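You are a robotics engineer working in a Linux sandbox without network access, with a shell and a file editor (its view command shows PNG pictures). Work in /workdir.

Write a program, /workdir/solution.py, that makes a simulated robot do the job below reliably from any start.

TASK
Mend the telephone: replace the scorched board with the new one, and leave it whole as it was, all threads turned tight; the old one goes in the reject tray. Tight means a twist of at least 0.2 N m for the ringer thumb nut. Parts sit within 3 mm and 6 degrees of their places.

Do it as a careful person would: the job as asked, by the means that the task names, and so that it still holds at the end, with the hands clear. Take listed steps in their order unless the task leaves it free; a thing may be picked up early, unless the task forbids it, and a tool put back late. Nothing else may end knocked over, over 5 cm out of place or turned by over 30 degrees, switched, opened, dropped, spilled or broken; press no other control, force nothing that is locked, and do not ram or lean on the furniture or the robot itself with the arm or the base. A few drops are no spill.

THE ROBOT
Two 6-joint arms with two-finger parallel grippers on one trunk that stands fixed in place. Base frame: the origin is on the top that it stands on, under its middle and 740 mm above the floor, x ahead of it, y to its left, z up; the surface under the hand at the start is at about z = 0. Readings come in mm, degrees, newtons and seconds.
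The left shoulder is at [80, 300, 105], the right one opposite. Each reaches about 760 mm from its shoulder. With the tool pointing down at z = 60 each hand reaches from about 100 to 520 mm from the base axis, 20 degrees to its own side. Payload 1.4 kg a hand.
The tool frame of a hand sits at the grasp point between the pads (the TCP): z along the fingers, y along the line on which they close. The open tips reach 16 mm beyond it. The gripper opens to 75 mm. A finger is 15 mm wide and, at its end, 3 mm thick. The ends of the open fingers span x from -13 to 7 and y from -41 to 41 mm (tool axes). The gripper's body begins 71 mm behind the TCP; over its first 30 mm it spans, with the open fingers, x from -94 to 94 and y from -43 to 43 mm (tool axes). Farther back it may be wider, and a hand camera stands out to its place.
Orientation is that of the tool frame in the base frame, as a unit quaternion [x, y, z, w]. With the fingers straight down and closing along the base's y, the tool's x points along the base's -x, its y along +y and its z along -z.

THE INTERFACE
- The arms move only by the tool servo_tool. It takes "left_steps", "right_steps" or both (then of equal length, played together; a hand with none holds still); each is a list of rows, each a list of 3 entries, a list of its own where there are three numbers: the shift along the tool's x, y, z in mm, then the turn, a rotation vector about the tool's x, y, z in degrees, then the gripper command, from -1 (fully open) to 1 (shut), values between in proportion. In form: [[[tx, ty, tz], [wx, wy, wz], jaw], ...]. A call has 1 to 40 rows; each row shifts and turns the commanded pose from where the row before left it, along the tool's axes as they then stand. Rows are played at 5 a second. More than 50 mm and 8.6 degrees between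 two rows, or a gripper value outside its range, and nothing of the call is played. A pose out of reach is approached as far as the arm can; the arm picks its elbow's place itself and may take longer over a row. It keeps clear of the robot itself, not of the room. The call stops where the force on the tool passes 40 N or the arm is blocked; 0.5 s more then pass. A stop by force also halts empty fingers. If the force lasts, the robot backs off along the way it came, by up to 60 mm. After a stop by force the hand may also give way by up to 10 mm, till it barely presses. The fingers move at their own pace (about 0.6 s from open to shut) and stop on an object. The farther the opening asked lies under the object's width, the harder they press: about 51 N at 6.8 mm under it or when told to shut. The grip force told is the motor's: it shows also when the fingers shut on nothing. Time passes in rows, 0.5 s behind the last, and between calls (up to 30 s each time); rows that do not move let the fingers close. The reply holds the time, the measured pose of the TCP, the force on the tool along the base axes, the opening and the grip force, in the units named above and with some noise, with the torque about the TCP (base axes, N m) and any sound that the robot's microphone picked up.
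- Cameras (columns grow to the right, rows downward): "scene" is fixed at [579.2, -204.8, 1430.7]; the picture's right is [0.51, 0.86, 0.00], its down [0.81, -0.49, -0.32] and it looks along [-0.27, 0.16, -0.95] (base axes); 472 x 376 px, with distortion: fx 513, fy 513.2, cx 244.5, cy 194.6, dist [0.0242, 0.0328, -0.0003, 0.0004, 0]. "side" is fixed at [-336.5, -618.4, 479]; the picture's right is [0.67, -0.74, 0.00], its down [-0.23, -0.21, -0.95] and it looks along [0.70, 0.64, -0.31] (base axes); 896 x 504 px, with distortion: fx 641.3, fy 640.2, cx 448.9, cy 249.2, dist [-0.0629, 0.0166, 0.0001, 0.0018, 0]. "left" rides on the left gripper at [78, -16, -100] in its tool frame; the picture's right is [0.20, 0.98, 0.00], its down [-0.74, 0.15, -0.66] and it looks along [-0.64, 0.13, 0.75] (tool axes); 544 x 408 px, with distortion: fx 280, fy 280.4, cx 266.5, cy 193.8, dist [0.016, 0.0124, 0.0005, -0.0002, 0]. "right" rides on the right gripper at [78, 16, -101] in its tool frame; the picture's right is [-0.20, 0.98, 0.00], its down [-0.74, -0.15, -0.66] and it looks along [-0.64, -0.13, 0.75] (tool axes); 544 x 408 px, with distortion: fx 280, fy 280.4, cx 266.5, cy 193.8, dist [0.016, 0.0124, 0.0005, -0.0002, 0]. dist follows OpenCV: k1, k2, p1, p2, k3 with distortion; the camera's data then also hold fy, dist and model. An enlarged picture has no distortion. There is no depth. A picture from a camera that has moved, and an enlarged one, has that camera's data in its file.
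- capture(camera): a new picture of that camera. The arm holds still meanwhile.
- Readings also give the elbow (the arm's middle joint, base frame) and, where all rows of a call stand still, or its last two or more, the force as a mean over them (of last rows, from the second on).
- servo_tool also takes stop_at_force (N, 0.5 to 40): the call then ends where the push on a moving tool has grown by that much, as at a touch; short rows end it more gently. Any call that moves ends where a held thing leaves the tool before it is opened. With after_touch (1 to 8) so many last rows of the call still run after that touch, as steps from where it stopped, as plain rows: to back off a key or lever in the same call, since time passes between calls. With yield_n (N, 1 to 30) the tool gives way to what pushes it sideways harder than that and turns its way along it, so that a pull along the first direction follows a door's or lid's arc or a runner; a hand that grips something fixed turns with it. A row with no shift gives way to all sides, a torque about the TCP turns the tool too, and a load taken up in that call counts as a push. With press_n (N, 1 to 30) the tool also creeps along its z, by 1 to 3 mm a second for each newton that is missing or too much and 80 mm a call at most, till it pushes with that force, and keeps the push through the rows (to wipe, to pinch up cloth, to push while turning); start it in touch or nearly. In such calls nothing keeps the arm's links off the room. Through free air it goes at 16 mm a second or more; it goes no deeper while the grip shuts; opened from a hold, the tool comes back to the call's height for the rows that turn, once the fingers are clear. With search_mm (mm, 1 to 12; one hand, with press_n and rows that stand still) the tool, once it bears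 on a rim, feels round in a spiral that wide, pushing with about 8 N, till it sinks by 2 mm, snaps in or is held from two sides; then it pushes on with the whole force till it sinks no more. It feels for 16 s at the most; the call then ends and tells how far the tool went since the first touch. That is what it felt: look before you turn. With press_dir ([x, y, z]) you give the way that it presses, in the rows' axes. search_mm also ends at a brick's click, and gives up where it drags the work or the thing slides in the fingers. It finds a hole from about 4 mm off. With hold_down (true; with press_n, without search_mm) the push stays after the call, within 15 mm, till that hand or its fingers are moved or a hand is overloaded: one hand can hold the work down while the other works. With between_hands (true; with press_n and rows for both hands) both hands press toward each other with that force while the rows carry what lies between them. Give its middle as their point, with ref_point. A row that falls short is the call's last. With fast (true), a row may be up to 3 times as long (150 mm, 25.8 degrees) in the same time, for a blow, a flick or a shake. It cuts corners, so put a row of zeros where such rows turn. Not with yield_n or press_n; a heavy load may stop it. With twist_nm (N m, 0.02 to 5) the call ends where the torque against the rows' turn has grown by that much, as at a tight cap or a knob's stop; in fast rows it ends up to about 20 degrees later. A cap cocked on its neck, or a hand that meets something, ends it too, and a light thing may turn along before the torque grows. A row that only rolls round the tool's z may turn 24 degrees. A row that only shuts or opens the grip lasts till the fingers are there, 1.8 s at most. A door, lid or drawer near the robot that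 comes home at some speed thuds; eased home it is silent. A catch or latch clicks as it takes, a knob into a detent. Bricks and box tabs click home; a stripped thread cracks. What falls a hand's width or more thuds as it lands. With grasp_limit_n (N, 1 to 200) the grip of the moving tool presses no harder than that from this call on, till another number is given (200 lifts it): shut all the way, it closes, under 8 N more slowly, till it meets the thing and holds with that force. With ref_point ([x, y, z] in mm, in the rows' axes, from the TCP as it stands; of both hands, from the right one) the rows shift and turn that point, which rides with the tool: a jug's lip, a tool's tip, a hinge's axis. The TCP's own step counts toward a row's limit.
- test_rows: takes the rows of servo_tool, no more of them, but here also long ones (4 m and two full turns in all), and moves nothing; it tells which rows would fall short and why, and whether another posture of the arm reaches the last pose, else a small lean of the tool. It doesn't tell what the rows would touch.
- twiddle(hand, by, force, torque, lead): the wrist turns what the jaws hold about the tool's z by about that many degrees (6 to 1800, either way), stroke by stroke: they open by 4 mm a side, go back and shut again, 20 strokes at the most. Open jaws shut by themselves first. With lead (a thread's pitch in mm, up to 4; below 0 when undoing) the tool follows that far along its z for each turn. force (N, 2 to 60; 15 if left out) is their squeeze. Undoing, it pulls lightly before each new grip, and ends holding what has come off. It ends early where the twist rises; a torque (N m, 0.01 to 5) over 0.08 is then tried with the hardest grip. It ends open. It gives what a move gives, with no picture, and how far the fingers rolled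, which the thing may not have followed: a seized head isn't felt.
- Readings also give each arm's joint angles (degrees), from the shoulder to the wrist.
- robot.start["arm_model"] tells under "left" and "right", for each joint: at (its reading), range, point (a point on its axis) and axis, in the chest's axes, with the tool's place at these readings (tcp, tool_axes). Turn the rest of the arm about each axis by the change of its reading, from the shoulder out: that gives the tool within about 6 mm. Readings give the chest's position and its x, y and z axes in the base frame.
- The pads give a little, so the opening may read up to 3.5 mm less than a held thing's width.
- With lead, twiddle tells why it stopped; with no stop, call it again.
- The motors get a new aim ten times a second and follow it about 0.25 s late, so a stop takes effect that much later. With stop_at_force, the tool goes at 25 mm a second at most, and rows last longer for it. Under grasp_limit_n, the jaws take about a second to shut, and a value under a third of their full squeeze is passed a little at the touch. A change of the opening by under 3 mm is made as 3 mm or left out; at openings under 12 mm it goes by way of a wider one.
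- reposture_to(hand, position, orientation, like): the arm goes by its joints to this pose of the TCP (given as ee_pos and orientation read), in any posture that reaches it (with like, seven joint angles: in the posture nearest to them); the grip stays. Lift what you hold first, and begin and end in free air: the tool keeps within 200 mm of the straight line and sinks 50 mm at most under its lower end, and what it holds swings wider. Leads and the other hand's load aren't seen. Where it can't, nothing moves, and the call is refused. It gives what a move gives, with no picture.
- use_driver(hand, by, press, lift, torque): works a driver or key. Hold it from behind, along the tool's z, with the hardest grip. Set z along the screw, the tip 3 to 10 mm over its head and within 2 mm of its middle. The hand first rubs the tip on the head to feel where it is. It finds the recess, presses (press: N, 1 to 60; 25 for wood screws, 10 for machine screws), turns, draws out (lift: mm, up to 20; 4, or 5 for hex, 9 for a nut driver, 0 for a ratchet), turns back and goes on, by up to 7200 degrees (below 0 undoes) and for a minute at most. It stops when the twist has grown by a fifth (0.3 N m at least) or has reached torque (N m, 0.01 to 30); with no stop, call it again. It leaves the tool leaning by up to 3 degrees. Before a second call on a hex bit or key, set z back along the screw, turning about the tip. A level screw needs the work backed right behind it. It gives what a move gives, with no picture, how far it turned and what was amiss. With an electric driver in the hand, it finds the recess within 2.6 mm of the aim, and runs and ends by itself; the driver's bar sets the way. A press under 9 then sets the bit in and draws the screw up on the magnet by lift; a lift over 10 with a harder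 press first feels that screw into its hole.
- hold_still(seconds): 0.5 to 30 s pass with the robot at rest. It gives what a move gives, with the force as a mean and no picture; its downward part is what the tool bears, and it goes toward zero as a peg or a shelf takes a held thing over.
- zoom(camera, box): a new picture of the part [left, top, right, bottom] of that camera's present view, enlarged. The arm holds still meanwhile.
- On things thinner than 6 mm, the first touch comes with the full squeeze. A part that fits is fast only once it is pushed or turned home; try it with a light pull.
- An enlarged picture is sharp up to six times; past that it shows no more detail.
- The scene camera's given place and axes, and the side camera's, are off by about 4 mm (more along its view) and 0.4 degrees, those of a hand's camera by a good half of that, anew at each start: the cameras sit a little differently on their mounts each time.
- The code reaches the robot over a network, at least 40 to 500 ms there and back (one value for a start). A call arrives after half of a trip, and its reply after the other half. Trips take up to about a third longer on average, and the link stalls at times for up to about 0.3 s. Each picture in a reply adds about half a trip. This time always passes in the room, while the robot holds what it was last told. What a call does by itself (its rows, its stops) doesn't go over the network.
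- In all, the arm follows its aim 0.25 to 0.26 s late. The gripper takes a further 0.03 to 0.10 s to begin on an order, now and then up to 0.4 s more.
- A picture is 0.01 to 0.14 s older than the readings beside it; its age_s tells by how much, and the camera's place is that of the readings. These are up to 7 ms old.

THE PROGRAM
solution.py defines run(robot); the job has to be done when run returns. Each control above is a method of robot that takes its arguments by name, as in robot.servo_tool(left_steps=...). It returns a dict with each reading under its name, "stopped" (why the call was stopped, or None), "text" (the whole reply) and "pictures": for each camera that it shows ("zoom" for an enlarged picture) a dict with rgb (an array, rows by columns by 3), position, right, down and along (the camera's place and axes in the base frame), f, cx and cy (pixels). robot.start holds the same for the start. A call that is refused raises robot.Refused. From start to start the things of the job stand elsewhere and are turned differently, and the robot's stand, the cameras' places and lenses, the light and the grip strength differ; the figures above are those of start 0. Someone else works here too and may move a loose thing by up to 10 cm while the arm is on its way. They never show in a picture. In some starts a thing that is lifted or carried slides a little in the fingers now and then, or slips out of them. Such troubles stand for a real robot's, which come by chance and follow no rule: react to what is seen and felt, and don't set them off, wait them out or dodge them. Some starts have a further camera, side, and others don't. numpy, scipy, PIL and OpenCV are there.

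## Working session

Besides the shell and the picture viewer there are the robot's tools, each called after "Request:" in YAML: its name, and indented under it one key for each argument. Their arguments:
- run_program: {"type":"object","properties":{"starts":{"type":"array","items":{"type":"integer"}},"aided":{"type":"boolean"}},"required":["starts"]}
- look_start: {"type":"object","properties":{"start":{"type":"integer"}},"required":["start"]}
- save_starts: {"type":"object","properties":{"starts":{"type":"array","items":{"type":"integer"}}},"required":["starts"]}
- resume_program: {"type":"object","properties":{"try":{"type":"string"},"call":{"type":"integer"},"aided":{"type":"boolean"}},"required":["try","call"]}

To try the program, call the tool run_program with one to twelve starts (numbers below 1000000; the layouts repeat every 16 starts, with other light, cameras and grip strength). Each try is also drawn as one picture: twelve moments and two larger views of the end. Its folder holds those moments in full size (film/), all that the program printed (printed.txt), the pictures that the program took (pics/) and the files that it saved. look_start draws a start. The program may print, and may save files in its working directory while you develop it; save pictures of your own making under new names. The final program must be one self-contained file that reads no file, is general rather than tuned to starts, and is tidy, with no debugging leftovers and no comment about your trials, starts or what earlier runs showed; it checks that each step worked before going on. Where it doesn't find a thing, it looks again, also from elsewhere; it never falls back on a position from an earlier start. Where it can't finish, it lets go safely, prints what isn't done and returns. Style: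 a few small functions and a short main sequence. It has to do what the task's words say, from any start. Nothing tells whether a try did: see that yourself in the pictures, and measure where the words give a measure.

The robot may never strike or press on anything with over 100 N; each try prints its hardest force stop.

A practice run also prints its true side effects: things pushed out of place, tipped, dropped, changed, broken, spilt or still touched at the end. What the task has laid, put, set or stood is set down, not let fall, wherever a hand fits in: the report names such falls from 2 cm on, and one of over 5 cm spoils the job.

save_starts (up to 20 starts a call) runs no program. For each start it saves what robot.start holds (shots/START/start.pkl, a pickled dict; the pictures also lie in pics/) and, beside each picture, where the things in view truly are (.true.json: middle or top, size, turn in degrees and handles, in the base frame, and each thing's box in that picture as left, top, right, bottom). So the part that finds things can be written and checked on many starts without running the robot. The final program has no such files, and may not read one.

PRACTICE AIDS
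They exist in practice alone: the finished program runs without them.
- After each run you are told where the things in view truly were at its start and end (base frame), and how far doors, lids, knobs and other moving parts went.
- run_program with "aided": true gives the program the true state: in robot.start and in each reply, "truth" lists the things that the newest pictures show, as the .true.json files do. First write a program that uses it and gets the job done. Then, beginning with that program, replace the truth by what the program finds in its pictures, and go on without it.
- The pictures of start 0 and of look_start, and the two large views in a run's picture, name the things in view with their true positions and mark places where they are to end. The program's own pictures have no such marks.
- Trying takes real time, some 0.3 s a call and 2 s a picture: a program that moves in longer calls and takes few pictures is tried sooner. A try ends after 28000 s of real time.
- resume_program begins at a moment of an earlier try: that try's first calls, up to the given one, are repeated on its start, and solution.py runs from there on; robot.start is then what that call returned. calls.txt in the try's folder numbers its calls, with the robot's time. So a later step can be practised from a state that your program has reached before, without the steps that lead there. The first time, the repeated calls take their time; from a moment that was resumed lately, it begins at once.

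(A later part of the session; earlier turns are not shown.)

```bash
cd /workdir && cat dev/p6_skills.py
```

```text
# ---------------------------------------------------------------- looking with a hand's camera

def around(bench, arm, but):
    """All that may hide something from the hand's camera, as (shape, pose)."""
    held = [(SHAPES[arm.held], arm.load())] if arm.held and arm.held not in but else []
    return bench.shapes((*but, "tray", "pad")) + [arm.fingers()] + held


def recognise(view, shape, expected, cov, others):
    """The pose of a thing at rest that may have been moved from where it is expected, or None."""
    loose, size = cov + spread((10, 10, 0), (0, 0, 6)), (shape.high - shape.low)[:2].min()
    starts = [expected, scan(view, shape, expected, 30, range(-10, 11, 5), 3, others)[1],
              scan(view, shape, expected, 130, range(-60, 61, 10), min(11, size / 5), others, 250)[1]]
    starts[2] = scan(view, shape, starts[2], 12, range(-6, 7, 3), 2, others)[1]
    matches = [fit(view, shape, start, loose, others, reaches=(12, 8, 5, 3)) for start in starts]
    M = max(matches, key=lambda match: match[2] * support(view, shape, (match[0], None, 0.3), others))[0]
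    moved = best_fit(view, shape, level(M, expected[2, 3]), loose, others, M @ frame(hops(4, 7)))
    still = fit(view, shape, expected, cov, others, reaches=(5, 3, 3))
    sure_still, sure_moved = (support(view, shape, match, others) for match in (still, moved))
    if max(sure_still, sure_moved) > 1:
        return (still if sure_still > max(1, 0.9 * sure_moved) else moved)[0]
    return None


def look(bench, arm, name, view=None, just_seen=False):
    """Find a thing at rest, by the whole pile that it lies in, and learn the arm's errors from it. Gives the thing's pose."""
    view, root, pile = view or arm.view(), bench.root(name), bench.pile(name)
    shape, others = joined(pile), around(bench, arm, pile)
    if not arm.mark or arm.mark[0] != root:
        arm.watch(root, bench.footing(name))
    expected, cov, J = arm.expect()
    rough = expected if just_seen else recognise(view, shape, expected, cov, others)
    if rough is None:
        raise Lost(root)
    off = change(expected, rough)
    if off @ np.linalg.solve(cov + spread(1, 0.3), off) > 30:
        if root == "new board" and arm.trained and has_moved(expected, rough, 25, 15):
            raise Lost(root)
        arm.watch(root, level(rough, 0))
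        expected, cov, J = arm.expect()
    found, found_cov, edges = fit(view, shape, expected, cov, others, rough, (4, 3))
    if edges < 0.2:
        raise Trouble(f"the {root} doesn't show well")
    M = arm.learn(expected, cov, J, found, found_cov)
    view.pose = arm.pose() @ arm.mount
    bench.shift(name, level(M, 0))
    return M @ pile[name]


def see_held(bench, arm, view):
    """Find how the thing in the hand sits between the fingers now, searching more widely if it has slid."""
    shape, M, pads, fingers = SHAPES[arm.held], arm.load(), inv(arm.in_hand) @ frame(PAD), [arm.fingers()]
    match = fit(view, shape, M, spread((1.5, 0.7, 1.5), (1, 2, 1), pads), fingers)
    if match[2] < 0.8 * arm.likeness or has_moved(M, match[0], 3, 3):
        slides = [M @ pads @ motion((x, 0, z, 0, turn, 0)) @ inv(pads) for x, z, turn in product((-8, -4, 0, 4, 8), (-4, 0, 4, 8), range(-18, 19, 6))]
        match = best_fit(view, shape, M, spread((6, 0.7, 6), (1.5, 10, 1.5), pads), fingers, [match[0], *slides])
    arm.in_hand, arm.likeness = inv(arm.pose()) @ match[0], match[2]


def look_with_load(bench, arm, name, just_seen=False):
    view = arm.view()
    see_held(bench, arm, view)
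    return look(bench, arm, name, view, just_seen)


def sight(bench, arm, q, name, alone):
    """How many points of the edges of a thing, or its pile, the camera would see in this posture, along x or y, whichever are fewer."""
    then, view, pile = copy(arm), copy(arm.last_view), bench.pile(name)
    then.q, view.pose, pile = q, arm.pose(q) @ arm.mount, {name: pile[name]} if alone else pile
    return abs(outline(view, joined(pile), bench.footing(name), around(bench, then, pile))[1][:, :2]).sum(0).min()


def find_vantage(bench, arm, name, near, alone=False):
    """Take the hand to a place near this pose, as far to one side as its camera needs to see a thing well."""
    aside = bench.chance.uniform((-300, -300, 0, -90), (300, 300, 120, 90), (1500, 4)) * np.linspace(0, 1, 1500)[:, None] ** 0.4
    q = arm.posture(frame(near[:3, 3] + aside[:, :3], aside[:, 3]) @ frame(-near[:3, 3]) @ near)
    q = q[leeway(q) > 3]
    q = q[bench.room(arm, q, arm.cargo()) > 15]
    if not len(q):
        raise Trouble(f"the {name} is out of reach")
    q = q[::len(q) // 120 + 1]
    cost = norm((q - np.nan_to_num(arm.posture(near))) * (1, 1, 1, 1, 1, 0.4), axis=1) / 7
    travel(bench, arm, q[np.argmax([min(sight(bench, arm, one, name, alone), 70) for one in q] - cost)])


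def look_past_load(bench, arm, name, goal):
    """Carry the thing in the hand toward a goal, and look from there at the thing named."""
    find_vantage(bench, arm, name, hover(arm, arm.held, goal, inv(arm.in_hand)))
    look_with_load(bench, arm, name)


def look_round(bench, arm, point, count, near=200, far=330):
    """Take the hand to several places, each unlike the others, from which its camera sees this point; pause at each."""
    postures, been = viewpoints(bench, arm, point, near, far), []
    for _ in range(min(count, len(postures))):
        novelty = np.min([norm(postures - q, axis=1) for q in been], axis=0, initial=80) if been else 0
        travel(bench, arm, postures[(novelty - norm(postures - arm.q, axis=1) / 10).argmax()])
        been.append(arm.q)
        yield arm.view()


def train(bench, arm, name):
    """Before an arm's first use, learn its errors by looking at one thing from several sides."""
    if not arm.trained:
        arm.find_fingers()
        arm.watch(name, bench.footing(name), (3, 3, 1.2))
        for view in look_round(bench, arm, put(bench.poses[name], (0, 0, 20)), 3):
            look(bench, arm, name, view)
        arm.trained = True


def check_way_round(bench, arm, name):
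    """A board looks much the same from afar when turned end for end; tell which it is by the last picture."""
    M, others = bench.poses[name], around(bench, arm, [name])
    as_thought, turned = (best_fit(arm.last_view, SHAPES[name], N, spread(2, 1), others, [N])[2] for N in (M, M @ spin(2, 180)))
    if turned > as_thought:
        bench.poses[name], arm.mark = M @ spin(2, 180), None
        raise Trouble(f"the {name} lies the other way round")


def lying(name):
    """The ways in which a thing may lie after a fall."""
    ways = [np.eye(4)] + [spin(1, 102)] * (name in NUTS)
    return [raised(M, -put(M, SHAPES[name].points)[:, 2].min()) for M in ways]


def identify(view, pile, near, radius, others):
    """Search a close picture for a pile that may lie anyhow. Gives how sure the match is, and the pile's pose."""
    shape, matches, may_lean = joined(pile), [], "base" not in pile and "tray" not in pile
    cov = spread((10, 10, 12), (10, 10, 8)) if may_lean else spread((10, 10, 3), (1, 1, 8))
    for height in (0, 20, 45, 70) if may_lean else (0,):
        M = fit(view, shape, search(view, shape, [raised(near, height)], radius, [])[1], cov, others, reaches=(16, 12, 8, 5, 3))[0]
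        match = best_fit(view, shape, M, cov, others, M @ frame(hops(4, 7)))
        matches.append((support(view, shape, match, others), match[0]))
    return max(matches, key=lambda match: match[0])


def find_again(bench, name):
    """Search for a thing that has been moved or has fallen: from above for where to look, and there with the hands' cameras."""
    last, pile = bench.footing(name), bench.pile(name)
    piles = [pile] if name == "base" else [{name: M} for M in lying(name)]
    for radius in (130, 300, 700):
        for arm in bench.arms:
            go_home(bench, arm)
        above = bench.overview()
        for shape, M in bench.shapes((*pile, "tray", "pad")):
            above.cover(put(M, shape.points), 0)
        score, guess = max((search(above, joined(way), [last], radius, []) for way in piles), key=lambda match: match[0])
        if score > 0.65 and name in ("base", "tray"):
            bench.shift(name, guess)
            return bench.strays.discard(name)
        for near in (guess, last):
            arm = min(bench.arms, key=lambda arm: norm((arm.foot - near)[:2, 3]) + 200 * (not arm.trained) + 400 * bool(arm.held))
            for view in look_round(bench, arm, put(near, (0, 0, 20)), 2, 220, 380):
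                for shape, M in [arm.fingers()] + ([(SHAPES[arm.held], arm.load())] if arm.held else []):
                    for corners, _, _ in shape.solids:
                        view.cover(put(M, corners), 0)
                sure, M, way = max(((*identify(view, way, near, 110, around(bench, arm, pile)), way) for way in piles), key=lambda match: match[0])
                if sure > 1.3:
                    floor = min((0, 4, 8), key=lambda z: abs(z - M[2, 3]))
                    M = level(M, floor * (name != "base")) if not arm.trained or lean_of(M) < 4 and abs(M[2, 3] - floor) < 4 else M
                    bench.poses.update({n: M @ offset for n, offset in way.items()})
                    return bench.strays.discard(name)
    raise Trouble(f"the {name} can't be found")


# ---------------------------------------------------------------- taking and putting

def reach_for(bench, name, grip):
    """Bring the open fingers round a thing, by eye."""
    arm, planned = grip.arm, bench.poses[name]
    train(bench, arm, bench.root(name))
    arm.jaws = grip.wide
    find_vantage(bench, arm, name, hover(arm, name, planned, grip.hand))
    look(bench, arm, name)
    if name == "new board":
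        check_way_round(bench, arm, name)
    for _ in range(3):
        M = bench.poses[name]
        if has_moved(planned, M, 40, 12):
            raise Trouble(f"the {name} has been moved")
        travel(bench, arm, arm.posture(hover(arm, name, M, grip.hand)))
        if not has_moved(M, look(bench, arm, name), 5, 3):
            break
    arm.glide(raised(bench.poses[name], NEAR + 6) @ grip.hand)
    M = look(bench, arm, name)
    if has_moved(arm.pose(), raised(M, NEAR + 6) @ grip.hand, 2.5, 2):
        arm.settle(raised(M, NEAR + 4) @ grip.hand, 1.5)
    arm.glide(M @ grip.hand, 8)
    if has_moved(arm.pose(), M @ grip.hand, 5, 3):
        arm.relax()
        raise Trouble(f"the fingers met something on the way to the {name}")
    arm.settle(M @ grip.hand, 1)


def shut_on(arm, name, width):
    arm.open_to(0)
    arm.mark = None
    if not width - 5 < arm.opening < width + 2.5:
        raise Trouble(f"the fingers missed the {name}")


def take(bench, name, grip, M):
    """Note that the shut fingers hold a thing, which is at this pose."""
    arm = grip.arm
    arm.held, arm.grip, arm.in_hand, arm.likeness = name, grip, inv(arm.pose()) @ M, 0
    del bench.poses[name]
    bench.seated.discard(name)


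def lift(bench, arm):
    M = arm.load()
    arm.glide(raised(arm.pose(), NEAR), 6, False)
    arm.settle(hover(arm, arm.held, M, inv(arm.in_hand)), 3)
    see_held(bench, arm, arm.view())


def pick(bench, name, grip):
    if not bench.holder(name):
        reach_for(bench, name, grip)
        shut_on(grip.arm, name, grip.width)
        take(bench, name, grip, look(bench, grip.arm, name))
        lift(bench, grip.arm)


def carry(bench, arm, goal):
    travel(bench, arm, arm.posture(hover(arm, arm.held, goal, inv(arm.in_hand))))


def touch_down(arm, M):
    """Lower the thing in the hand toward a pose till something holds it up. Gives how far above that pose it stopped."""
    for depth in (8, 14, 20):
        arm.glide(raised(M, -depth) @ inv(arm.in_hand), 6, False)
        above = arm.pose()[2, 3] - (M @ inv(arm.in_hand))[2, 3]
        if above + depth > 4:
            return above
    raise Trouble(f"nothing holds the {arm.held} up")


def release(bench, arm, floor):
    """Open the fingers round a thing that stands by itself."""
    arm.relax()
    bench.poses[arm.held] = level(arm.load(), floor)
    arm.held = arm.mark = None
    arm.open_to(arm.grip.wide)


def withdraw(bench, arm, name):
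    M, hand = bench.poses[name], inv(bench.poses[name]) @ arm.pose()
    arm.glide(raised(arm.pose(), NEAR), 8)
    arm.glide(hover(arm, name, M, hand))


def set_down(bench, arm, goal):
    """Stand the thing in the hand on the table or in the tray."""
    name = arm.held
    see_held(bench, arm, arm.view())
    arm.settle(raised(goal, 10) @ inv(arm.in_hand), 2.5)
    if touch_down(arm, goal) > 6:
        raise Trouble(f"something is in the way of the {name}")
    release(bench, arm, goal[2, 3])
    withdraw(bench, arm, name)
    look(bench, arm, name)


# ---------------------------------------------------------------- seating parts

def approach(bench, arm, offset):
    """Bring the part in the hand near this pose in the base's frame."""
    look_past_load(bench, arm, "base", bench.seat(arm.held) @ spin(2, yaw_of(offset)))
    carry(bench, arm, bench.seat(arm.held) @ spin(2, yaw_of(offset)))
    arm.glide(bench.poses["base"] @ raised(offset, 2) @ inv(arm.in_hand), 10)


def line_up(bench, arm, offset):
    """Bring the part in the hand from near by to this pose in the base's frame, by eye. Gives the base's pose."""
    for _ in range(4):
        base = look_with_load(bench, arm, "base", just_seen=True)
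        if is_at(arm.load(), base @ offset, 0.9):
            break
        arm.settle(base @ offset @ inv(arm.in_hand), 0.6)
    return base


def misfit(name, M, seat):
    """How far a part is off its seat: sideways, in turn, and upward at its highest corner."""
    offset, shape = inv(seat) @ M, SHAPES[name]
    return norm(offset[:2, 3]), abs(yaw_of(offset)), put(offset, shape.hull * (1, 1, 0))[:, 2].max()


def hops(step, count):
    """Sideways shifts on a honeycomb, from its middle outward."""
    shifts = np.array([(i + j / 2, j * 0.866, 0) for i, j in product(range(-3, 4), repeat=2)]) * step
    return shifts[np.argsort(norm(shifts, axis=1), kind="stable")][:count]


def lower_onto_base(bench, arm, aim):
    """Lower the part in the hand onto its seat in short stages, a little to one side after another if it stays up."""
    name = arm.held
    for shift in hops(1.6, 7):
        offset = frame(aim + shift)
        approach(bench, arm, raised(offset, NEAR))
        base = line_up(bench, arm, raised(offset, NEAR))
        for height in (14.5, 11, 6):
            arm.settle(base @ raised(offset, height) @ inv(arm.in_hand), 0.7)
            if arm.load()[2, 3] > (base @ offset)[2, 3] + height + 2.5:
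                break
        above = touch_down(arm, base @ offset)
        see_held(bench, arm, arm.view())
        if misfit(name, arm.load(), base @ frame(SEATS[name]))[2] < (6 if name in ("housing", "handset") else 4):
            return above
        arm.mark = None
        lift(bench, arm)
    raise Trouble(f"the {name} doesn't go onto its seat")


def inspect(bench, arm, name):
    """How far a part that has been let go on the base is off its seat; the handset is looked at from where both its ends show."""
    if name == "handset":
        find_vantage(bench, arm, name, arm.pose(), alone=True)
    view = arm.view()
    base, M = look(bench, arm, "base", view), bench.poses[name]
    rest = {n: offset for n, offset in bench.pile(name).items() if n != name}
    base = fit(view, joined(rest), base, spread((2, 2, 0.3), (0.1, 0.1, 1)), around(bench, arm, rest), reaches=(4, 3))[0]
    M = best_fit(view, SHAPES[name], M, spread((4, 4, 1.5), (1, 1, 3)), around(bench, arm, [name]), M @ frame(hops(3, 7)))[0]
    bench.poses[name] = bench.poses["base"] @ inv(base) @ M
    return misfit(name, bench.poses[name], bench.seat(name))


def fetch(bench, name):
    """Get a thing into a hand and over its goal, putting it down on the way if no single grip will do."""
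    if needs_regrip(bench, name):
        put_aside(bench, name)
    move = choose_grip(bench, name, *goals_of(bench, name))
    if not move.grip:
        raise Trouble(f"the {name} is out of reach")
    pick(bench, name, move.grip)
    return move


def snap_home(arm):
    """Press the housing in the hand down till it is heard to snap."""
    for force in (8, 14, 20, 26, 32):
        if "snap" not in arm.heard:
            arm.press(force)
    arm.press(arm.push + 3)
    arm.press(arm.push / 2)
    if "snap" not in arm.heard:
        raise Trouble("the housing doesn't snap home")


def put_back(bench, name):
    """Seat a part. Nothing but the eye guides the handset, so the aim for it is corrected by where it comes to lie."""
    aim = np.array(SEATS[name], float)
    for _ in range(4):
        arm = fetch(bench, name).grip.arm
        arm.heard = ""
        above = lower_onto_base(bench, arm, aim)
        if name == "housing":
            snap_home(arm)
        if name == "handset":
            line_up(bench, arm, raised(frame(aim), above + 1.5))
        release(bench, arm, SEATS[name][2])
        bench.seated.add(name)
        withdraw(bench, arm, name)
        sideways, turn, up = inspect(bench, arm, name)
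        if sideways < (2 if name == "handset" else 3) and turn < 4 and up < 3:
            bench.poses[name] = level(bench.poses[name], SEATS[name][2])
            return
        if name == "handset" and sideways < 8:
            aim[:2] -= 0.6 * change(bench.seat(name), bench.poses[name])[:2]
    raise Trouble(f"the {name} is off its seat")


# ---------------------------------------------------------------- the nuts

def nut_height(bench, arm, name):
    """Look at the telephone and at a nut on its stud. Gives how far the nut is above its seat."""
    view = arm.view()
    nut = look(bench, arm, name, view)
    M = fit(view, SHAPES[name], nut, spread((0.4, 0.4, 2), 0.3), around(bench, arm, [name]), reaches=(6, 3, 3))[0]
    bench.poses[name] = raised(bench.poses[name], M[2, 3] - nut[2, 3])
    return bench.poses[name][2, 3] - SEATS[name][2]


def round_nut(bench, name, sweep, last):
    """The postures that take the hand round a nut to this heading in the telephone's frame."""
    middle = (sweep.low + sweep.high) / 2
    now = (yaw_of(inv(bench.poses[name]) @ sweep.arm.pose()) - middle) % 360 - 180 + middle
    path = sweep.arm.posture(bench.poses[name] @ spin(2, np.linspace(now, last, 20)) @ hand_at(NUT_HEAD, 0, sweep.tilt))
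    if leeway(path).min() < 0:
        raise Trouble(f"the way round the {name} is out of reach")
    return path


def stroke(bench, name, sweep, last, **limits):
    """Turn the gripped nut, pressing on it so that the telephone stays put. Gives how far it went if the twist stopped it, else None."""
    arm, path, before = sweep.arm, round_nut(bench, name, sweep, last), sweep.arm.pose()
    arm.press(10)
    stopped = arm.play(paced(np.vstack([arm.goal, path]), 35), False, **limits)
    arm.relax()
    if stopped and "torque" not in stopped:
        raise Trouble(f"the turning of the {name} was stopped: {stopped}")
    return norm(change(before, arm.pose())[3:]) if stopped else None


def regrip(bench, name, sweep, heading):
    """Let go of a nut, go round it and grip it at this heading."""
    arm = sweep.arm
    arm.open_to(NUT_WIDE)
    arm.mark = None
    look(bench, arm, name)
    arm.follow(round_nut(bench, name, sweep, heading))
    nut_height(bench, arm, name)
    arm.settle(bench.poses[name] @ hand_at(NUT_HEAD, heading, sweep.tilt), 1.3)
    shut_on(arm, name, NUT_WIDTH)


def take_hold(bench, name, grip, heading):
    reach_for(bench, name, grip._replace(hand=hand_at(NUT_HEAD, heading, grip.tilt)))
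    shut_on(grip.arm, name, grip.width)


def unscrew(bench, name, grip):
    """Turn a nut till it comes off, and lift it."""
    arm, sweep = grip.arm, choose_sweep(bench, name, grip.arm, grip.tilt)
    take_hold(bench, name, grip, sweep.low)
    for done in np.arange(1, 80) * (sweep.high - sweep.low) / 360:
        stroke(bench, name, sweep, sweep.high)
        if done > 12:
            break
        if bench.poses[name][2, 3] - SEATS[name][2] > 5 or done > 6.4:
            gripped = arm.pose()
            arm.glide(raised(gripped, 9), 4, False)
            if arm.pose()[2, 3] - gripped[2, 3] > 6:
                take(bench, name, grip, arm.pose() @ inv(gripped) @ bench.poses[name])
                return lift(bench, arm)
            arm.glide(gripped, 4, False)
        regrip(bench, name, sweep, sweep.low)
    raise Trouble(f"the {name} doesn't come off")


def start_nut(bench, arm, yaw):
    """Lower the nut in the hand over its stud: it is on where it sinks below the height at which its rim rests on the stud."""
    name = arm.held
    seat = frame(SEATS[name], yaw)
    approach(bench, arm, raised(seat, 14))
    base, rim = line_up(bench, arm, raised(seat, 12)), None
    for shift in [np.array([3.8, 0, 0]), *hops(1.6, 19)]:
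        M = base @ seat @ frame(shift)
        arm.settle(raised(M, 12) @ inv(arm.in_hand), 0.6)
        height = touch_down(arm, raised(M, 7))
        if height < (rim or -9) - 1.6:
            return
        rim = max(rim or -9, height)
        arm.glide(raised(M, 12) @ inv(arm.in_hand), 8)
    raise Trouble(f"the {name} doesn't find its stud")


def screw_on(bench, name):
    """Start a nut on its stud, or take hold of it if it is there, and turn it till a new grip moves it no farther."""
    if name in bench.seated:
        grip = min(usable(bench, name, STEEP), key=lambda way: way[0])[1]
        arm, sweep = grip.arm, choose_sweep(bench, name, grip.arm, grip.tilt)
        take_hold(bench, name, grip, sweep.high)
    else:
        grip = fetch(bench, name).grip
        arm, sweep = grip.arm, choose_sweep(bench, name, grip.arm, grip.tilt)
        start_nut(bench, arm, sweep.high - yaw_of(inv(arm.in_hand)) - 180)
        arm.held, bench.poses[name] = None, raised(bench.seat(name), 6)
        bench.seated.add(name)
    stopped_before = False
    for _ in range(int(10 * 360 / (sweep.high - sweep.low))):
        went = stroke(bench, name, sweep, sweep.low, twist_nm=0.3)
        if stopped_before and went is not None and went < 30:
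            arm.open_to(grip.wide)
            if nut_height(bench, arm, name) > 1.5:
                break
            bench.poses[name] = bench.seat(name)
            return withdraw(bench, arm, name)
        stopped_before = went is not None
        regrip(bench, name, sweep, sweep.high)
    raise Trouble(f"the {name} doesn't go tight on its seat")


# ---------------------------------------------------------------- the job

def put_aside(bench, name):
    grip = way_aside(bench, name).grip
    if name in NUTS and name in bench.seated:
        unscrew(bench, name, grip)
    pick(bench, name, grip)
    goal = way_aside(bench, name).goal
    carry(bench, grip.arm, goal)
    set_down(bench, grip.arm, goal)


def bring_near(bench, name):
    plan_places(bench, name)
    if name in bench.places:
        put_aside(bench, name)


def reject(bench, name):
    _, grip, goal = fetch(bench, name)
    offset = inv(bench.poses["tray"]) @ goal
    look_past_load(bench, grip.arm, "tray", goal)
    carry(bench, grip.arm, bench.poses["tray"] @ offset)
    set_down(bench, grip.arm, bench.poses["tray"] @ offset)


STEPS = [(bring_near, "new board"), *((put_aside, name) for name in TAKEN_OFF[:-1]), (reject, "scorched board"), (put_back, "new board"),
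         (put_back, "ringer"), (screw_on, NUTS[0]), (screw_on, NUTS[1]), (put_back, "keypad"), (put_back, "housing"), (put_back, "handset")]


def back_off(bench, arm):
    """Stop pushing, let go of anything but a load, and rise clear."""
    arm.relax()
    if arm.held and arm.opening < arm.grip.width - 8:
        bench.poses[arm.held] = level(arm.load(), 0)
        bench.strays.add(arm.held)
        arm.held = None
    if not arm.held and arm.jaws == 0:
        arm.open_to(min(arm.opening + 14, WIDEST))
    rising = arm.posture(raised(arm.pose(), np.arange(10, min(200 - arm.pose()[2, 3], 65), 10)))
    arm.mark, rising = None, rising[np.cumprod(leeway(rising) > 1) > 0]
    if len(rising):
        arm.follow(rising, 10)


def attempt(bench, step, name):
    """Do a step; after trouble get clear, find what has gone astray, and do it again."""
    for tries in range(6):
        try:
            for arm in bench.arms if tries else ():
                back_off(bench, arm)
            for stray in sorted(bench.strays):
                find_again(bench, stray)
            return step(bench, name)
        except (Trouble, bench.robot.Refused) as trouble:
            bench.strays |= {trouble.name} if isinstance(trouble, Lost) else set()
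            print(f"{name}: {trouble}")
    raise Trouble(f"gave up on the {name}")


def leave(bench):
    """Stand whatever is still in a hand on the table, and take the hands away."""
    for arm in bench.arms:
        try:
            if arm.held:
                attempt(bench, put_aside, arm.held)
            back_off(bench, arm)
            go_home(bench, arm)
        except (Trouble, bench.robot.Refused) as trouble:
            print(f"the {arm.side} hand isn't clear: {trouble}")


def run(robot):
    bench, left_to_do = Bench(robot), list(STEPS)
    try:
        survey(bench)
        for step, name in STEPS:
            attempt(bench, step, name)
            left_to_do.pop(0)
    except (Trouble, robot.Refused) as trouble:
        print(f"{trouble}; not done:", ", ".join(f"{step.__name__.replace('_', ' ')} ({name})" for step, name in left_to_do))
    if bench.headroom is not None:
        leave(bench)
```

```bash
cd /workdir && cat dev/p3_arm.py dev/p4_bench.py
```

```text
# ---------------------------------------------------------------- the arms
# Joints: azimuth, shoulder, elbow, wrist pitch, wrist swing, roll.

JOINT_LIMITS = np.array([[-140, -70, 22, -88, -75, -118], [140, 100, 170, 88, 75, 118]])
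FRICTION = np.array([0.1, 0.25, 0.1, 0.13, 0.14, 0.1])
STIFFNESS = np.array([80, 80, 80, 10, 10, 10])
MOST_DROOP = np.array([12, 12, 20, 4, 4, 4])
# How far the readings may be off: at the joints, at the tool, at the foot; last, the place of the thing looked at.
DOUBT = np.r_[np.full(6, 2.0), 2, 2, 2, 0.7, 0.7, 0.7, 10, 10, 4, 1, 1, 1.5, 0, 0, 0]
WIDEST, ARM_BALLS = 75, 12


def links(q):
    """Poses of upper arm, forearm, wrist and tool, seen from the arm's foot; q may be a stack."""
    q = np.moveaxis(q, -1, 0)
    upper = spin(2, q[0]) @ frame((20, 0, 105)) @ spin(1, q[1])
    fore = upper @ frame((0, 0, 264)) @ spin(1, q[2] - 90)
    wrist = fore @ frame((245, 0, 60)) @ spin(1, q[3] + 90)
    return upper, fore, wrist, wrist @ frame((0, 0, 74)) @ spin(0, -q[4]) @ spin(2, q[5]) @ frame((44, 0, 166.25))


def joints(M):
    """The inverse of links for a tool pose or a stack of them; NaN where it is out of reach."""
    x, z = M[..., :3, 0], M[..., :3, 2]
    wrist = M[..., :3, 3] - 166.25 * z - 44 * x
    azimuth = np.arctan2(wrist[..., 1], wrist[..., 0])
    out, across = (np.stack([np.cos(a), np.sin(a), 0 * a], -1) for a in (azimuth, azimuth + np.pi / 2))
    pitch = np.arctan2((z * out).sum(-1), z[..., 2]) % (2 * np.pi)
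    unrolled = np.cross(across, np.sin(pitch)[..., None] * out + np.multiply.outer(np.cos(pitch), (0, 0, 1)))
    roll = np.arctan2((np.cross(unrolled, x) * z).sum(-1), (unrolled * x).sum(-1))
    r, h = (wrist * out).sum(-1) - 74 * np.sin(pitch) - 20, wrist[..., 2] - 74 * np.cos(pitch) - 105
    span, upper, fore = np.hypot(r, h), 264, np.hypot(245, 60)
    with np.errstate(invalid="ignore"):
        shoulder = np.arctan2(r, h) - np.arccos((upper ** 2 + span ** 2 - fore ** 2) / (2 * upper * span))
        elbow = np.pi - np.arccos((upper ** 2 + fore ** 2 - span ** 2) / (2 * upper * fore)) + np.arctan2(60, 245)
    return np.degrees(np.stack([azimuth, shoulder, elbow, pitch - shoulder - elbow, np.arcsin((z * across).sum(-1)), roll], -1))


def leeway(q):
    """Degrees left to the nearest joint limit; below zero where there is no such posture."""
    return np.nan_to_num(np.minimum(q - JOINT_LIMITS[0], JOINT_LIMITS[1] - q).min(-1), nan=-99)


def give(q):
    """How far the joints' aims must lie beyond their posture to press the tool down with one newton."""
    lever = (links(q + np.degrees(1e-4) * np.eye(6))[-1][:, 2, 3] - links(q)[-1][2, 3]) * 10
    return -np.degrees(lever / STIFFNESS)


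def finely(path, step):
    """A path through postures, filled in so that no joint moves by more than step at once."""
    legs = [np.linspace(a, b, int(abs(b - a).max() / step) + 2)[1:] for a, b in zip(path, path[1:])]
    return np.vstack([path[0]] + legs)


def paced(path, pace):
    """Postures along a path, one for each row, starting and ending gently; pace is the longest shift in a row."""
    path = finely(path, 2)
    M = links(path)[-1]
    turn = np.degrees(np.arccos(np.clip(((M[1:, :3, :3] * M[:-1, :3, :3]).sum((1, 2)) - 1) / 2, -1, 1)))
    rows = np.r_[0, np.cumsum(np.hypot(norm(np.diff(M[:, :3, 3], axis=0), axis=1) / pace, turn / min(pace / 2, 7.5)))]
    t = np.arange(1, np.ceil(rows[-1]) + 5)
    done = np.cumsum(np.minimum(np.minimum(t / 2, t[::-1] / 5), 1))
    return np.transpose([np.interp(done / done[-1] * rows[-1], rows, joint) for joint in path.T])


class Arm:
    """One arm with its hand and camera. Postures are as the motors read them; poses are as the camera finds them."""

    def __init__(self, robot, side):
        self.robot, self.side, self.sign = robot, side, 1 if side == "left" else -1
        self.foot = frame((60, 300 * self.sign, 0))
        self.errors, self.doubt, self.mark, self.trained = np.zeros(21), np.diag(DOUBT ** 2), None, False
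        self.lead, self.skew, self.droop, self.push = np.zeros(6), np.zeros(6), np.zeros(6), 0
        self.jaws, self.held, self.grip, self.in_hand = WIDEST, None, None, None
        self.last_view, self.likeness, self.heard = None, 0, ""
        self.aim = self.note(robot.start)
        self.goal = self.home = self.q
        self.mount = frame((77, -16.3 * self.sign, -100.5))
        self.mount[:3, :3] = self.aim[:3, :3].T @ View(robot.start["pictures"][side]).pose[:3, :3]

    def note(self, reply):
        read = frame(reply[self.side + "_ee_pos"])
        read[:3, :3] = Rotation.from_quat(reply[self.side + "_orientation"]).as_matrix()
        q = joints(inv(self.foot) @ read)
        self.q = np.where(np.isnan(q), np.delete(reply[self.side + "_joint angles"], 2), q)
        self.opening, self.force, self.torque = (np.array(reply[f"{self.side}_{key}"]) for key in ("opening", "force", "ft_torque"))
        return read

    def pose(self, q=None, errors=None):
        q, e = self.q if q is None else q, self.errors if errors is None else errors
        return self.foot @ motion(e[12:18]) @ links(q + e[:6])[-1] @ motion(e[6:12])

    def posture(self, M):
        return joints(inv(self.foot @ motion(self.errors[12:18])) @ M @ inv(motion(self.errors[6:12]))) - self.errors[:6]

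    def balls(self, q):
        """Balls (x, y, z, radius) that cover the moving links, the hand last, for a posture or a stack of them."""
        def chain(first, last, count):
            return np.linspace(first, last, count)

        half = self.jaws / 2
        hand = [chain((-44, 0, -160, 42), (-44, 0, -125, 42), 2), chain((10, 0, -125, 14), (78, -16 * self.sign, -105, 24), 4)]
        for s in (-1, 1):
            hand += [chain((-70, s * 20, -92, 28), (-15, s * 20, -92, 28), 3), [(-72, s * (half + 10), -66, 24)],
                     chain((-1, s * (half + 2), 11, 6), (-27, s * (half + 8), -58, 28), 6)]
        parts = [chain((0, 0, 130, 48), (0, 0, 264, 56), 3), np.vstack([chain((0, 0, 55, 60), (245, 0, 60, 44), 6)]),
                 np.vstack([chain((0, 0, 0, 46), (0, 0, 74, 46), 2), [(-62, 0, 70, 44)]]), np.vstack(hand)]
        poses = [self.foot @ motion(self.errors[12:18]) @ M for M in links(q + self.errors[:6])]
        return np.concatenate([np.concatenate([put(M, B[:, :3]), B[:, 3:] + np.zeros(M.shape[:-2] + (1, 1))], -1) for M, B in zip(poses, parts)], -2)

    def play(self, postures, free, **limits):
        """Send one row for each posture, aiming past it by the joints' friction and droop. Gives why the arm stopped, if it did."""
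        if leeway(np.array(postures)).min() < -8:
            raise Trouble("the place is out of reach")
        for first in range(0, len(postures), 40):
            rows = []
            for q in postures[first:first + 40]:
                self.lead = np.where(abs(q - self.goal) > 0.01, np.sign(q - self.goal) * FRICTION, self.lead)
                row = change(self.aim, nudged(self.foot @ links(q + self.lead + self.push * give(q))[-1], self.skew + self.droop))
                row = (row / max(1, norm(row[:3]) / 49, norm(row[3:]) / 8.4)).round(1)
                rows.append([row[:3].tolist(), row[3:].tolist(), float(1 - 2 * self.jaws / WIDEST)])
                self.aim, self.goal = self.aim @ motion(row), q
            reply = self.robot.servo_tool(**{self.side + "_steps": rows}, **limits)
            read = self.note(reply)
            self.heard += reply["text"].partition("heard:")[2]
            if reply["stopped"] or "out of reach" in reply["text"] and has_moved(read, self.aim, 25, 8):
                self.aim, self.goal, self.push = read, self.q, 0
                self.lead, self.skew, self.droop = np.zeros((3, 6))
                return reply["stopped"] or "out of reach"
        if free:
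            droop = np.clip(self.droop + nudge_between(read, self.foot @ links(self.goal)[-1]), -MOST_DROOP, MOST_DROOP)
            lasting = 0 if self.held or norm(droop[:3]) > 9 else 0.3
            self.skew, self.droop, self.goal = self.skew + lasting * droop, (1 - lasting) * droop, self.q

    def follow(self, path, pace=35, free=True):
        """Move through postures. In a free move the hand touches nothing, so what it falls short by is droop."""
        path = np.vstack([self.goal, path])
        if leeway(path[1:]).min() < 0:
            raise Trouble("the way is out of reach")
        stopped = self.play(paced(path, pace), free)
        if stopped:
            raise Trouble(f"the {self.side} arm was stopped: {stopped}")

    def glide(self, M, pace=15, free=True):
        """Move the tool along a straight line."""
        start = self.pose(self.goal)
        way = change(start, M)
        self.follow(self.posture(np.array([start @ motion(way * t) for t in np.linspace(0, 1, 9)[1:]])), pace, free)

    def settle(self, M, mm):
        """Glide to a pose and take out what the joints fall short by."""
        if has_moved(self.pose(self.goal), M, 3, 2):
            self.glide(M)
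        wanted = self.posture(M)
        for _ in range(6):
            if is_at(self.pose(), M, mm):
                return
            self.play([np.where(abs(wanted - self.q) > 0.05, wanted, self.goal)], True)

    def relax(self):
        """Stop pushing and bearing, without moving."""
        self.goal, self.lead, self.droop = self.q, np.zeros(6), np.zeros(6)
        self.press(0)

    def press(self, force):
        self.push = force
        self.play([self.goal] * 3, False)

    def open_to(self, width):
        self.jaws = width
        self.play([self.goal], False)

    def view(self):
        """A new picture of the hand's camera, with the hand itself masked out."""
        M = self.pose()
        view = View(self.robot.capture(camera=self.side)["pictures"][self.side], M @ self.mount)
        view.cover(put(M, box(70, 160, -90, -56, -55)), 2)
        self.last_view = view
        return view

    def load(self):
        """The pose of the thing in the hand."""
        return self.pose() @ self.in_hand

    def cargo(self):
        return self.held and (self.held, self.in_hand)

    def fingers(self):
        return Shape(finger_solids(self.opening)), self.pose()

    def find_fingers(self):
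        """Correct the camera's place on the hand by where it sees the fingertips."""
        view, M, solids = self.view(), self.pose(), finger_solids(self.opening)
        found, _, quality = fit(view, Shape(solids[:2]), M, spread(2.5, 0.25, self.mount), [(Shape(solids[2:]), M)], reaches=(18, 12, 8, 4, 3))
        if quality > 0.25:
            self.mount = inv(found) @ view.pose

    def watch(self, name, M, doubt=(10, 10, 4)):
        """Take a thing at rest as the mark by which to learn; doubt is how far it may be shifted and turned from this pose."""
        self.mark, self.errors[18:] = (name, M), 0
        self.doubt[18:], self.doubt[:, 18:] = 0, 0
        self.doubt[18:, 18:] = np.diag(np.square(doubt))

    def expect(self):
        """Where the mark should appear, the covariance of that, and how it depends on the errors."""
        def thing(e):
            return self.mark[1] @ frame((e[18], e[19], 0), e[20])

        def seen(e):
            return inv(self.pose(errors=e)) @ thing(e)

        self.doubt += np.diag((DOUBT / 100) ** 2)
        here = seen(self.errors)
        J = np.transpose([change(here, seen(self.errors + step)) for step in np.eye(21) * 0.01]) / 0.01
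        return thing(self.errors), J @ self.doubt @ J.T + spread(0.4, 0.15, inv(here)) + spread(0.2, 0.15), J

    def learn(self, expected, cov, J, found, found_cov):
        """Correct the errors by a look at a thing. Gives the thing's pose as the corrected arm has it."""
        seen, gain = inv(self.pose()) @ found, self.doubt @ J.T @ inv(cov)
        self.errors = self.errors + gain @ change(expected, found)
        self.doubt = self.doubt - gain @ (cov - found_cov) @ gain.T
        return self.pose() @ seen


# ---------------------------------------------------------------- what is where

CELL = 10
GRID = np.stack(np.meshgrid(np.arange(-300, 900, CELL), np.arange(-1100, 1200, CELL), 0, indexing="ij"), -1)[:, :, 0].astype(float)
ALL_ROUND = np.arange(0, 360, 12)
HOME, FOLDED = np.array([0, -32, 105, 80, 0, 0]), np.array([0, -10, 100, 80, 0, 0])
WHOLE_PHONE = {"base": np.eye(4), **{name: frame(seat) for name, seat in SEATS.items() if name != "new board"}}
LOW_THINGS = 45


class Bench:
    """The robot and what it knows: the poses of the things not in a hand, which sit in the telephone, where the table is bare."""

    def __init__(self, robot):
        self.robot, self.arms = robot, [Arm(robot, side) for side in ("left", "right")]
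        self.poses, self.seated, self.strays = {}, set(WHOLE_PHONE), set()
        self.headroom, self.walls, self.places = None, None, {}
        self.chance = np.random.default_rng(0)

    def root(self, name):
        return "base" if name in self.seated else name

    def footing(self, name):
        """The level frame on the table under the pile that a thing lies in."""
        return level(self.poses[self.root(name)], 0)

    def pile(self, name):
        """The things that lie in one pile with this one, as poses on its footing."""
        return {n: inv(self.footing(name)) @ M for n, M in self.poses.items() if self.root(n) == self.root(name)}

    def shift(self, name, footing):
        self.poses.update({n: footing @ offset for n, offset in self.pile(name).items()})

    def holder(self, name):
        return next((arm for arm in self.arms if arm.held == name), None)

    def seat(self, name):
        return self.poses["base"] @ frame(SEATS[name])

    def shapes(self, but=()):
        return [(SHAPES[name], M) for name, M in self.poses.items() if name not in but]

    def overview(self):
        """A new picture of the scene camera, with the robot and what it holds masked out."""
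        view = View(self.robot.capture(camera="scene")["pictures"]["scene"])
        view.cover(lathe([(55, 0), (55, 60)]), 5)
        for arm in self.arms:
            view.cover(put(arm.foot, lathe([(50, 0), (55, 200)])), 5)
            view.cover(put(arm.foot, box(80, 200, 0, 3)), 5)
            for *centre, radius in arm.balls(arm.q):
                view.cover(centre + lathe([(1, 0)], sides=4), radius + 14)
            if arm.held:
                view.cover(put(arm.load(), SHAPES[arm.held].points), 15)
        return view

    def obstacles(self, arm, but):
        """Boxes (pose, low corner, high corner) that this arm has to keep clear of, the other arm being at home."""
        other = self.arms[arm is self.arms[0]]
        along = other.foot @ spin(2, other.home[0])
        balls = other.balls(other.home)
        P, r = put(inv(along), balls[:, :3]), balls[:, 3:]
        return [(M, SHAPES[name].low, SHAPES[name].high) for name, M in self.poses.items() if name not in (*but, "leaflet")] + [
            (self.poses["leaflet"] @ SHEET, (-220, -10, 0), (220, 120, 310)), (np.eye(4), (-250, -55, 0), (55, 55, 800)),
            (np.eye(4), (-250, -150, 0), (15, 150, 160)),
            (frame((self.walls[0], 0, 0)), (0, -2000, 0), (500, 2000, 2000)), (frame((0, self.walls[1], 0)), (-2000, 0, 0), (2000, 500, 2000)),
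            (along, (P - r).min(0), (P + r).max(0)), (other.foot, (-55, -55, 0), (55, 55, 300))]

    def room(self, arm, q, load=None, but=(), floor=LOW_THINGS):
        """The least gap between the arm, with its load (name, pose in hand), and all else, for each of a stack of postures."""
        balls = arm.balls(q)
        if load:
            shape = SHAPES[load[0]]
            points = put(arm.pose(q) @ load[1], shape.hull)
            balls = np.concatenate([balls, np.pad(points, ((0, 0), (0, 0), (0, 1)))], 1)
        own = gap(balls[:, ARM_BALLS:], arm.foot, (-56, -56, 0), (56, 56, 220))
        return np.min([gap(balls, *thing) for thing in self.obstacles(arm, but)] + [own, (balls[..., 2] - balls[..., 3]).min(1) - floor], axis=0)


def gap(balls, M, low, high):
    P = put(inv(M), balls[..., :3])
    beyond = np.maximum(low - P, P - high)
    return (norm(np.maximum(beyond, 0), axis=-1) + np.minimum(beyond.max(-1), 0) - balls[..., 3]).min(-1)


def cells(name, M, margin):
    """The cells of the grid under and round a thing."""
    P = put(inv(M), GRID)[..., :2]
    return ((P > SHAPES[name].low[:2] - margin) & (P < SHAPES[name].high[:2] + margin)).all(2)


def bare_cells(view):
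    """The cells of the grid that a scene picture shows to be bare table."""
    uv = view.pixels(GRID)
    shown, tones = view.shows(uv), sample(cv2.GaussianBlur(tone(view.rgb), (0, 0), 0.6), uv)
    near = tones[shown & (abs(GRID[..., :2] - (200, 0)) < (200, 500)).all(2)]
    usual = np.median(near[near[:, 2] < np.median(near[:, 2])], axis=0)
    bare = shown & (norm((tones - usual) * (0.25, 1, 1), axis=2) < 0.12)
    return cv2.morphologyEx(bare.astype(np.uint8), cv2.MORPH_OPEN, np.ones((3, 3))) > 0


def search(view, shape, centres, radius, others):
    """Look for a thing round each of these poses, from coarse to fine. Gives the best score and pose."""
    step = min(20, 0.3 * (shape.high - shape.low)[:2].min())
    found = sorted((scan(view, shape, M, radius, ALL_ROUND, step, others, 300) for M in centres), key=lambda match: -match[0])
    found = [scan(view, shape, M, 2 * step, ALL_ROUND, step / 2, others, 500) for _, M in found[:3]]
    return scan(view, shape, max(found, key=lambda match: match[0])[1], step, np.arange(-9, 10, 3), step / 5, others, 800)


def look_round_arms(bench):
    """One scene picture, pieced together from several with the arms in different postures."""
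    view = bench.overview()
    for arm in bench.arms:
        arm.home = HOME + (arm.q[0], 0, 0, 0, 0, 0)
        arm.follow([arm.q - (0, 12, 0, 0, 0, 0), arm.home])
    for swing in (35, 0):
        for arm in bench.arms:
            folded = FOLDED + (arm.home[0], 0, 0, 0, 0, 0)
            arm.follow([folded, folded - (swing * arm.sign, 0, 0, 0, 0, 0) if swing else arm.home])
        later = bench.overview()
        view.rgb, view.clear = np.where(later.clear[..., None], later.rgb, view.rgb), view.clear | later.clear
    return view


def open_table(bench, whole, unexplained, bare):
    """The bare cells, with the hidden ones among them that aren't near anything unknown."""
    def near(mask, distance):
        return cv2.distanceTransform((~mask).astype(np.uint8), cv2.DIST_L2, 5) * CELL < distance

    uv, by_leaflet = whole.pixels(GRID), put(inv(bench.poses["leaflet"]), GRID)
    on_table = ((GRID >= GRID[bare].min(0)) & (GRID <= GRID[bare].max(0))).all(2) & (sample(whole.lit, uv, cv2.INTER_NEAREST) > 0)
    strange = cv2.morphologyEx((unexplained.shows(uv) & ~bare).astype(np.uint8), cv2.MORPH_OPEN, np.ones((3, 3))) > 0
    taken = [norm(GRID, axis=2) < 60, (abs(by_leaflet[..., 0]) < 215) & (by_leaflet[..., 1] > -96)]
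    taken += [(abs(GRID - arm.foot[:3, 3])[..., :2] < (45, 105)).all(2) for arm in bench.arms]
    return (bare | (on_table & near(bare, 150) & ~near(strange, 60))) & ~np.any(taken, axis=0)


def find_leaflet(bench, whole, view):
    """The leaflet stands behind the telephone, often half hidden: take the place where both its colour and its edges fit best."""
    shape, others, middle = SHAPES["leaflet"], bench.shapes(), (bench.walls[0] - 160, bench.poses["base"][1, 3], 0)
    guesses = [scan(view, shape, frame((0, y, 0)) @ frame(middle, -90), 150, [turn], 12, others, 300)
               for y, turn in product((-200, 0, 200), range(-20, 21, 5))]
    matches = [fit(whole, shape, M, spread((40, 40, 0.1), (0.01, 0.01, 5)), others, reaches=(16, 10, 6, 3))
               for _, M in sorted(guesses, key=lambda guess: -guess[0])[:14]]
    return level(max(matches, key=lambda match: match[2] * scan(view, shape, match[0], 0, [0], 2, others)[0])[0], 0)


def survey(bench):
    """Find the things, the bare table and the walls at its far edges. What doesn't show well is noted to be searched for."""
    reach = np.vstack([arm.balls(arm.q) for arm in bench.arms])
    whole = look_round_arms(bench)
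    bare, view = bare_cells(whole), copy(whole)
    low, high = GRID[bare].min(0), GRID[bare].max(0)
    bench.walls = np.maximum(high[:2], (reach[:, :2] + reach[:, 3:]).max(0))
    view.clear = view.clear & view.region(rect(*(high - low)[:2], 0, *(high + low)[:2] / 2), 0)
    tiles = [frame((x, y, 0)) for x in (130, 400) for y in np.arange(-540, 1000, 270)]
    for pile in ({"tray": np.eye(4)}, {"pad": np.eye(4), "new board": frame((0, 0, 8))}, WHOLE_PHONE):
        shape = joined(pile)
        score, M = search(view, shape, tiles, 200, bench.shapes())
        M = level(fit(whole, shape, M, spread((15, 15, 0.1), (0.01, 0.01, 6)), bench.shapes(), reaches=(10, 6, 3))[0], 0)
        bench.poses.update({name: M @ offset for name, offset in pile.items()})
        bench.strays |= {bench.root(name) for name in pile if score < 0.5}
        view.cover(put(M, shape.points), 15)
    board = fit(whole, SHAPES["new board"], bench.poses["new board"], spread((5, 5, 0.1), (0.01, 0.01, 4)), reaches=(4, 3))[0]
    bench.poses.update({"new board": level(board, 8), "leaflet": find_leaflet(bench, whole, view)})
    view.cover(put(bench.poses["leaflet"], SHAPES["leaflet"].points), 15)
    bench.headroom = np.where(open_table(bench, whole, view, bare), 999, 0)
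```

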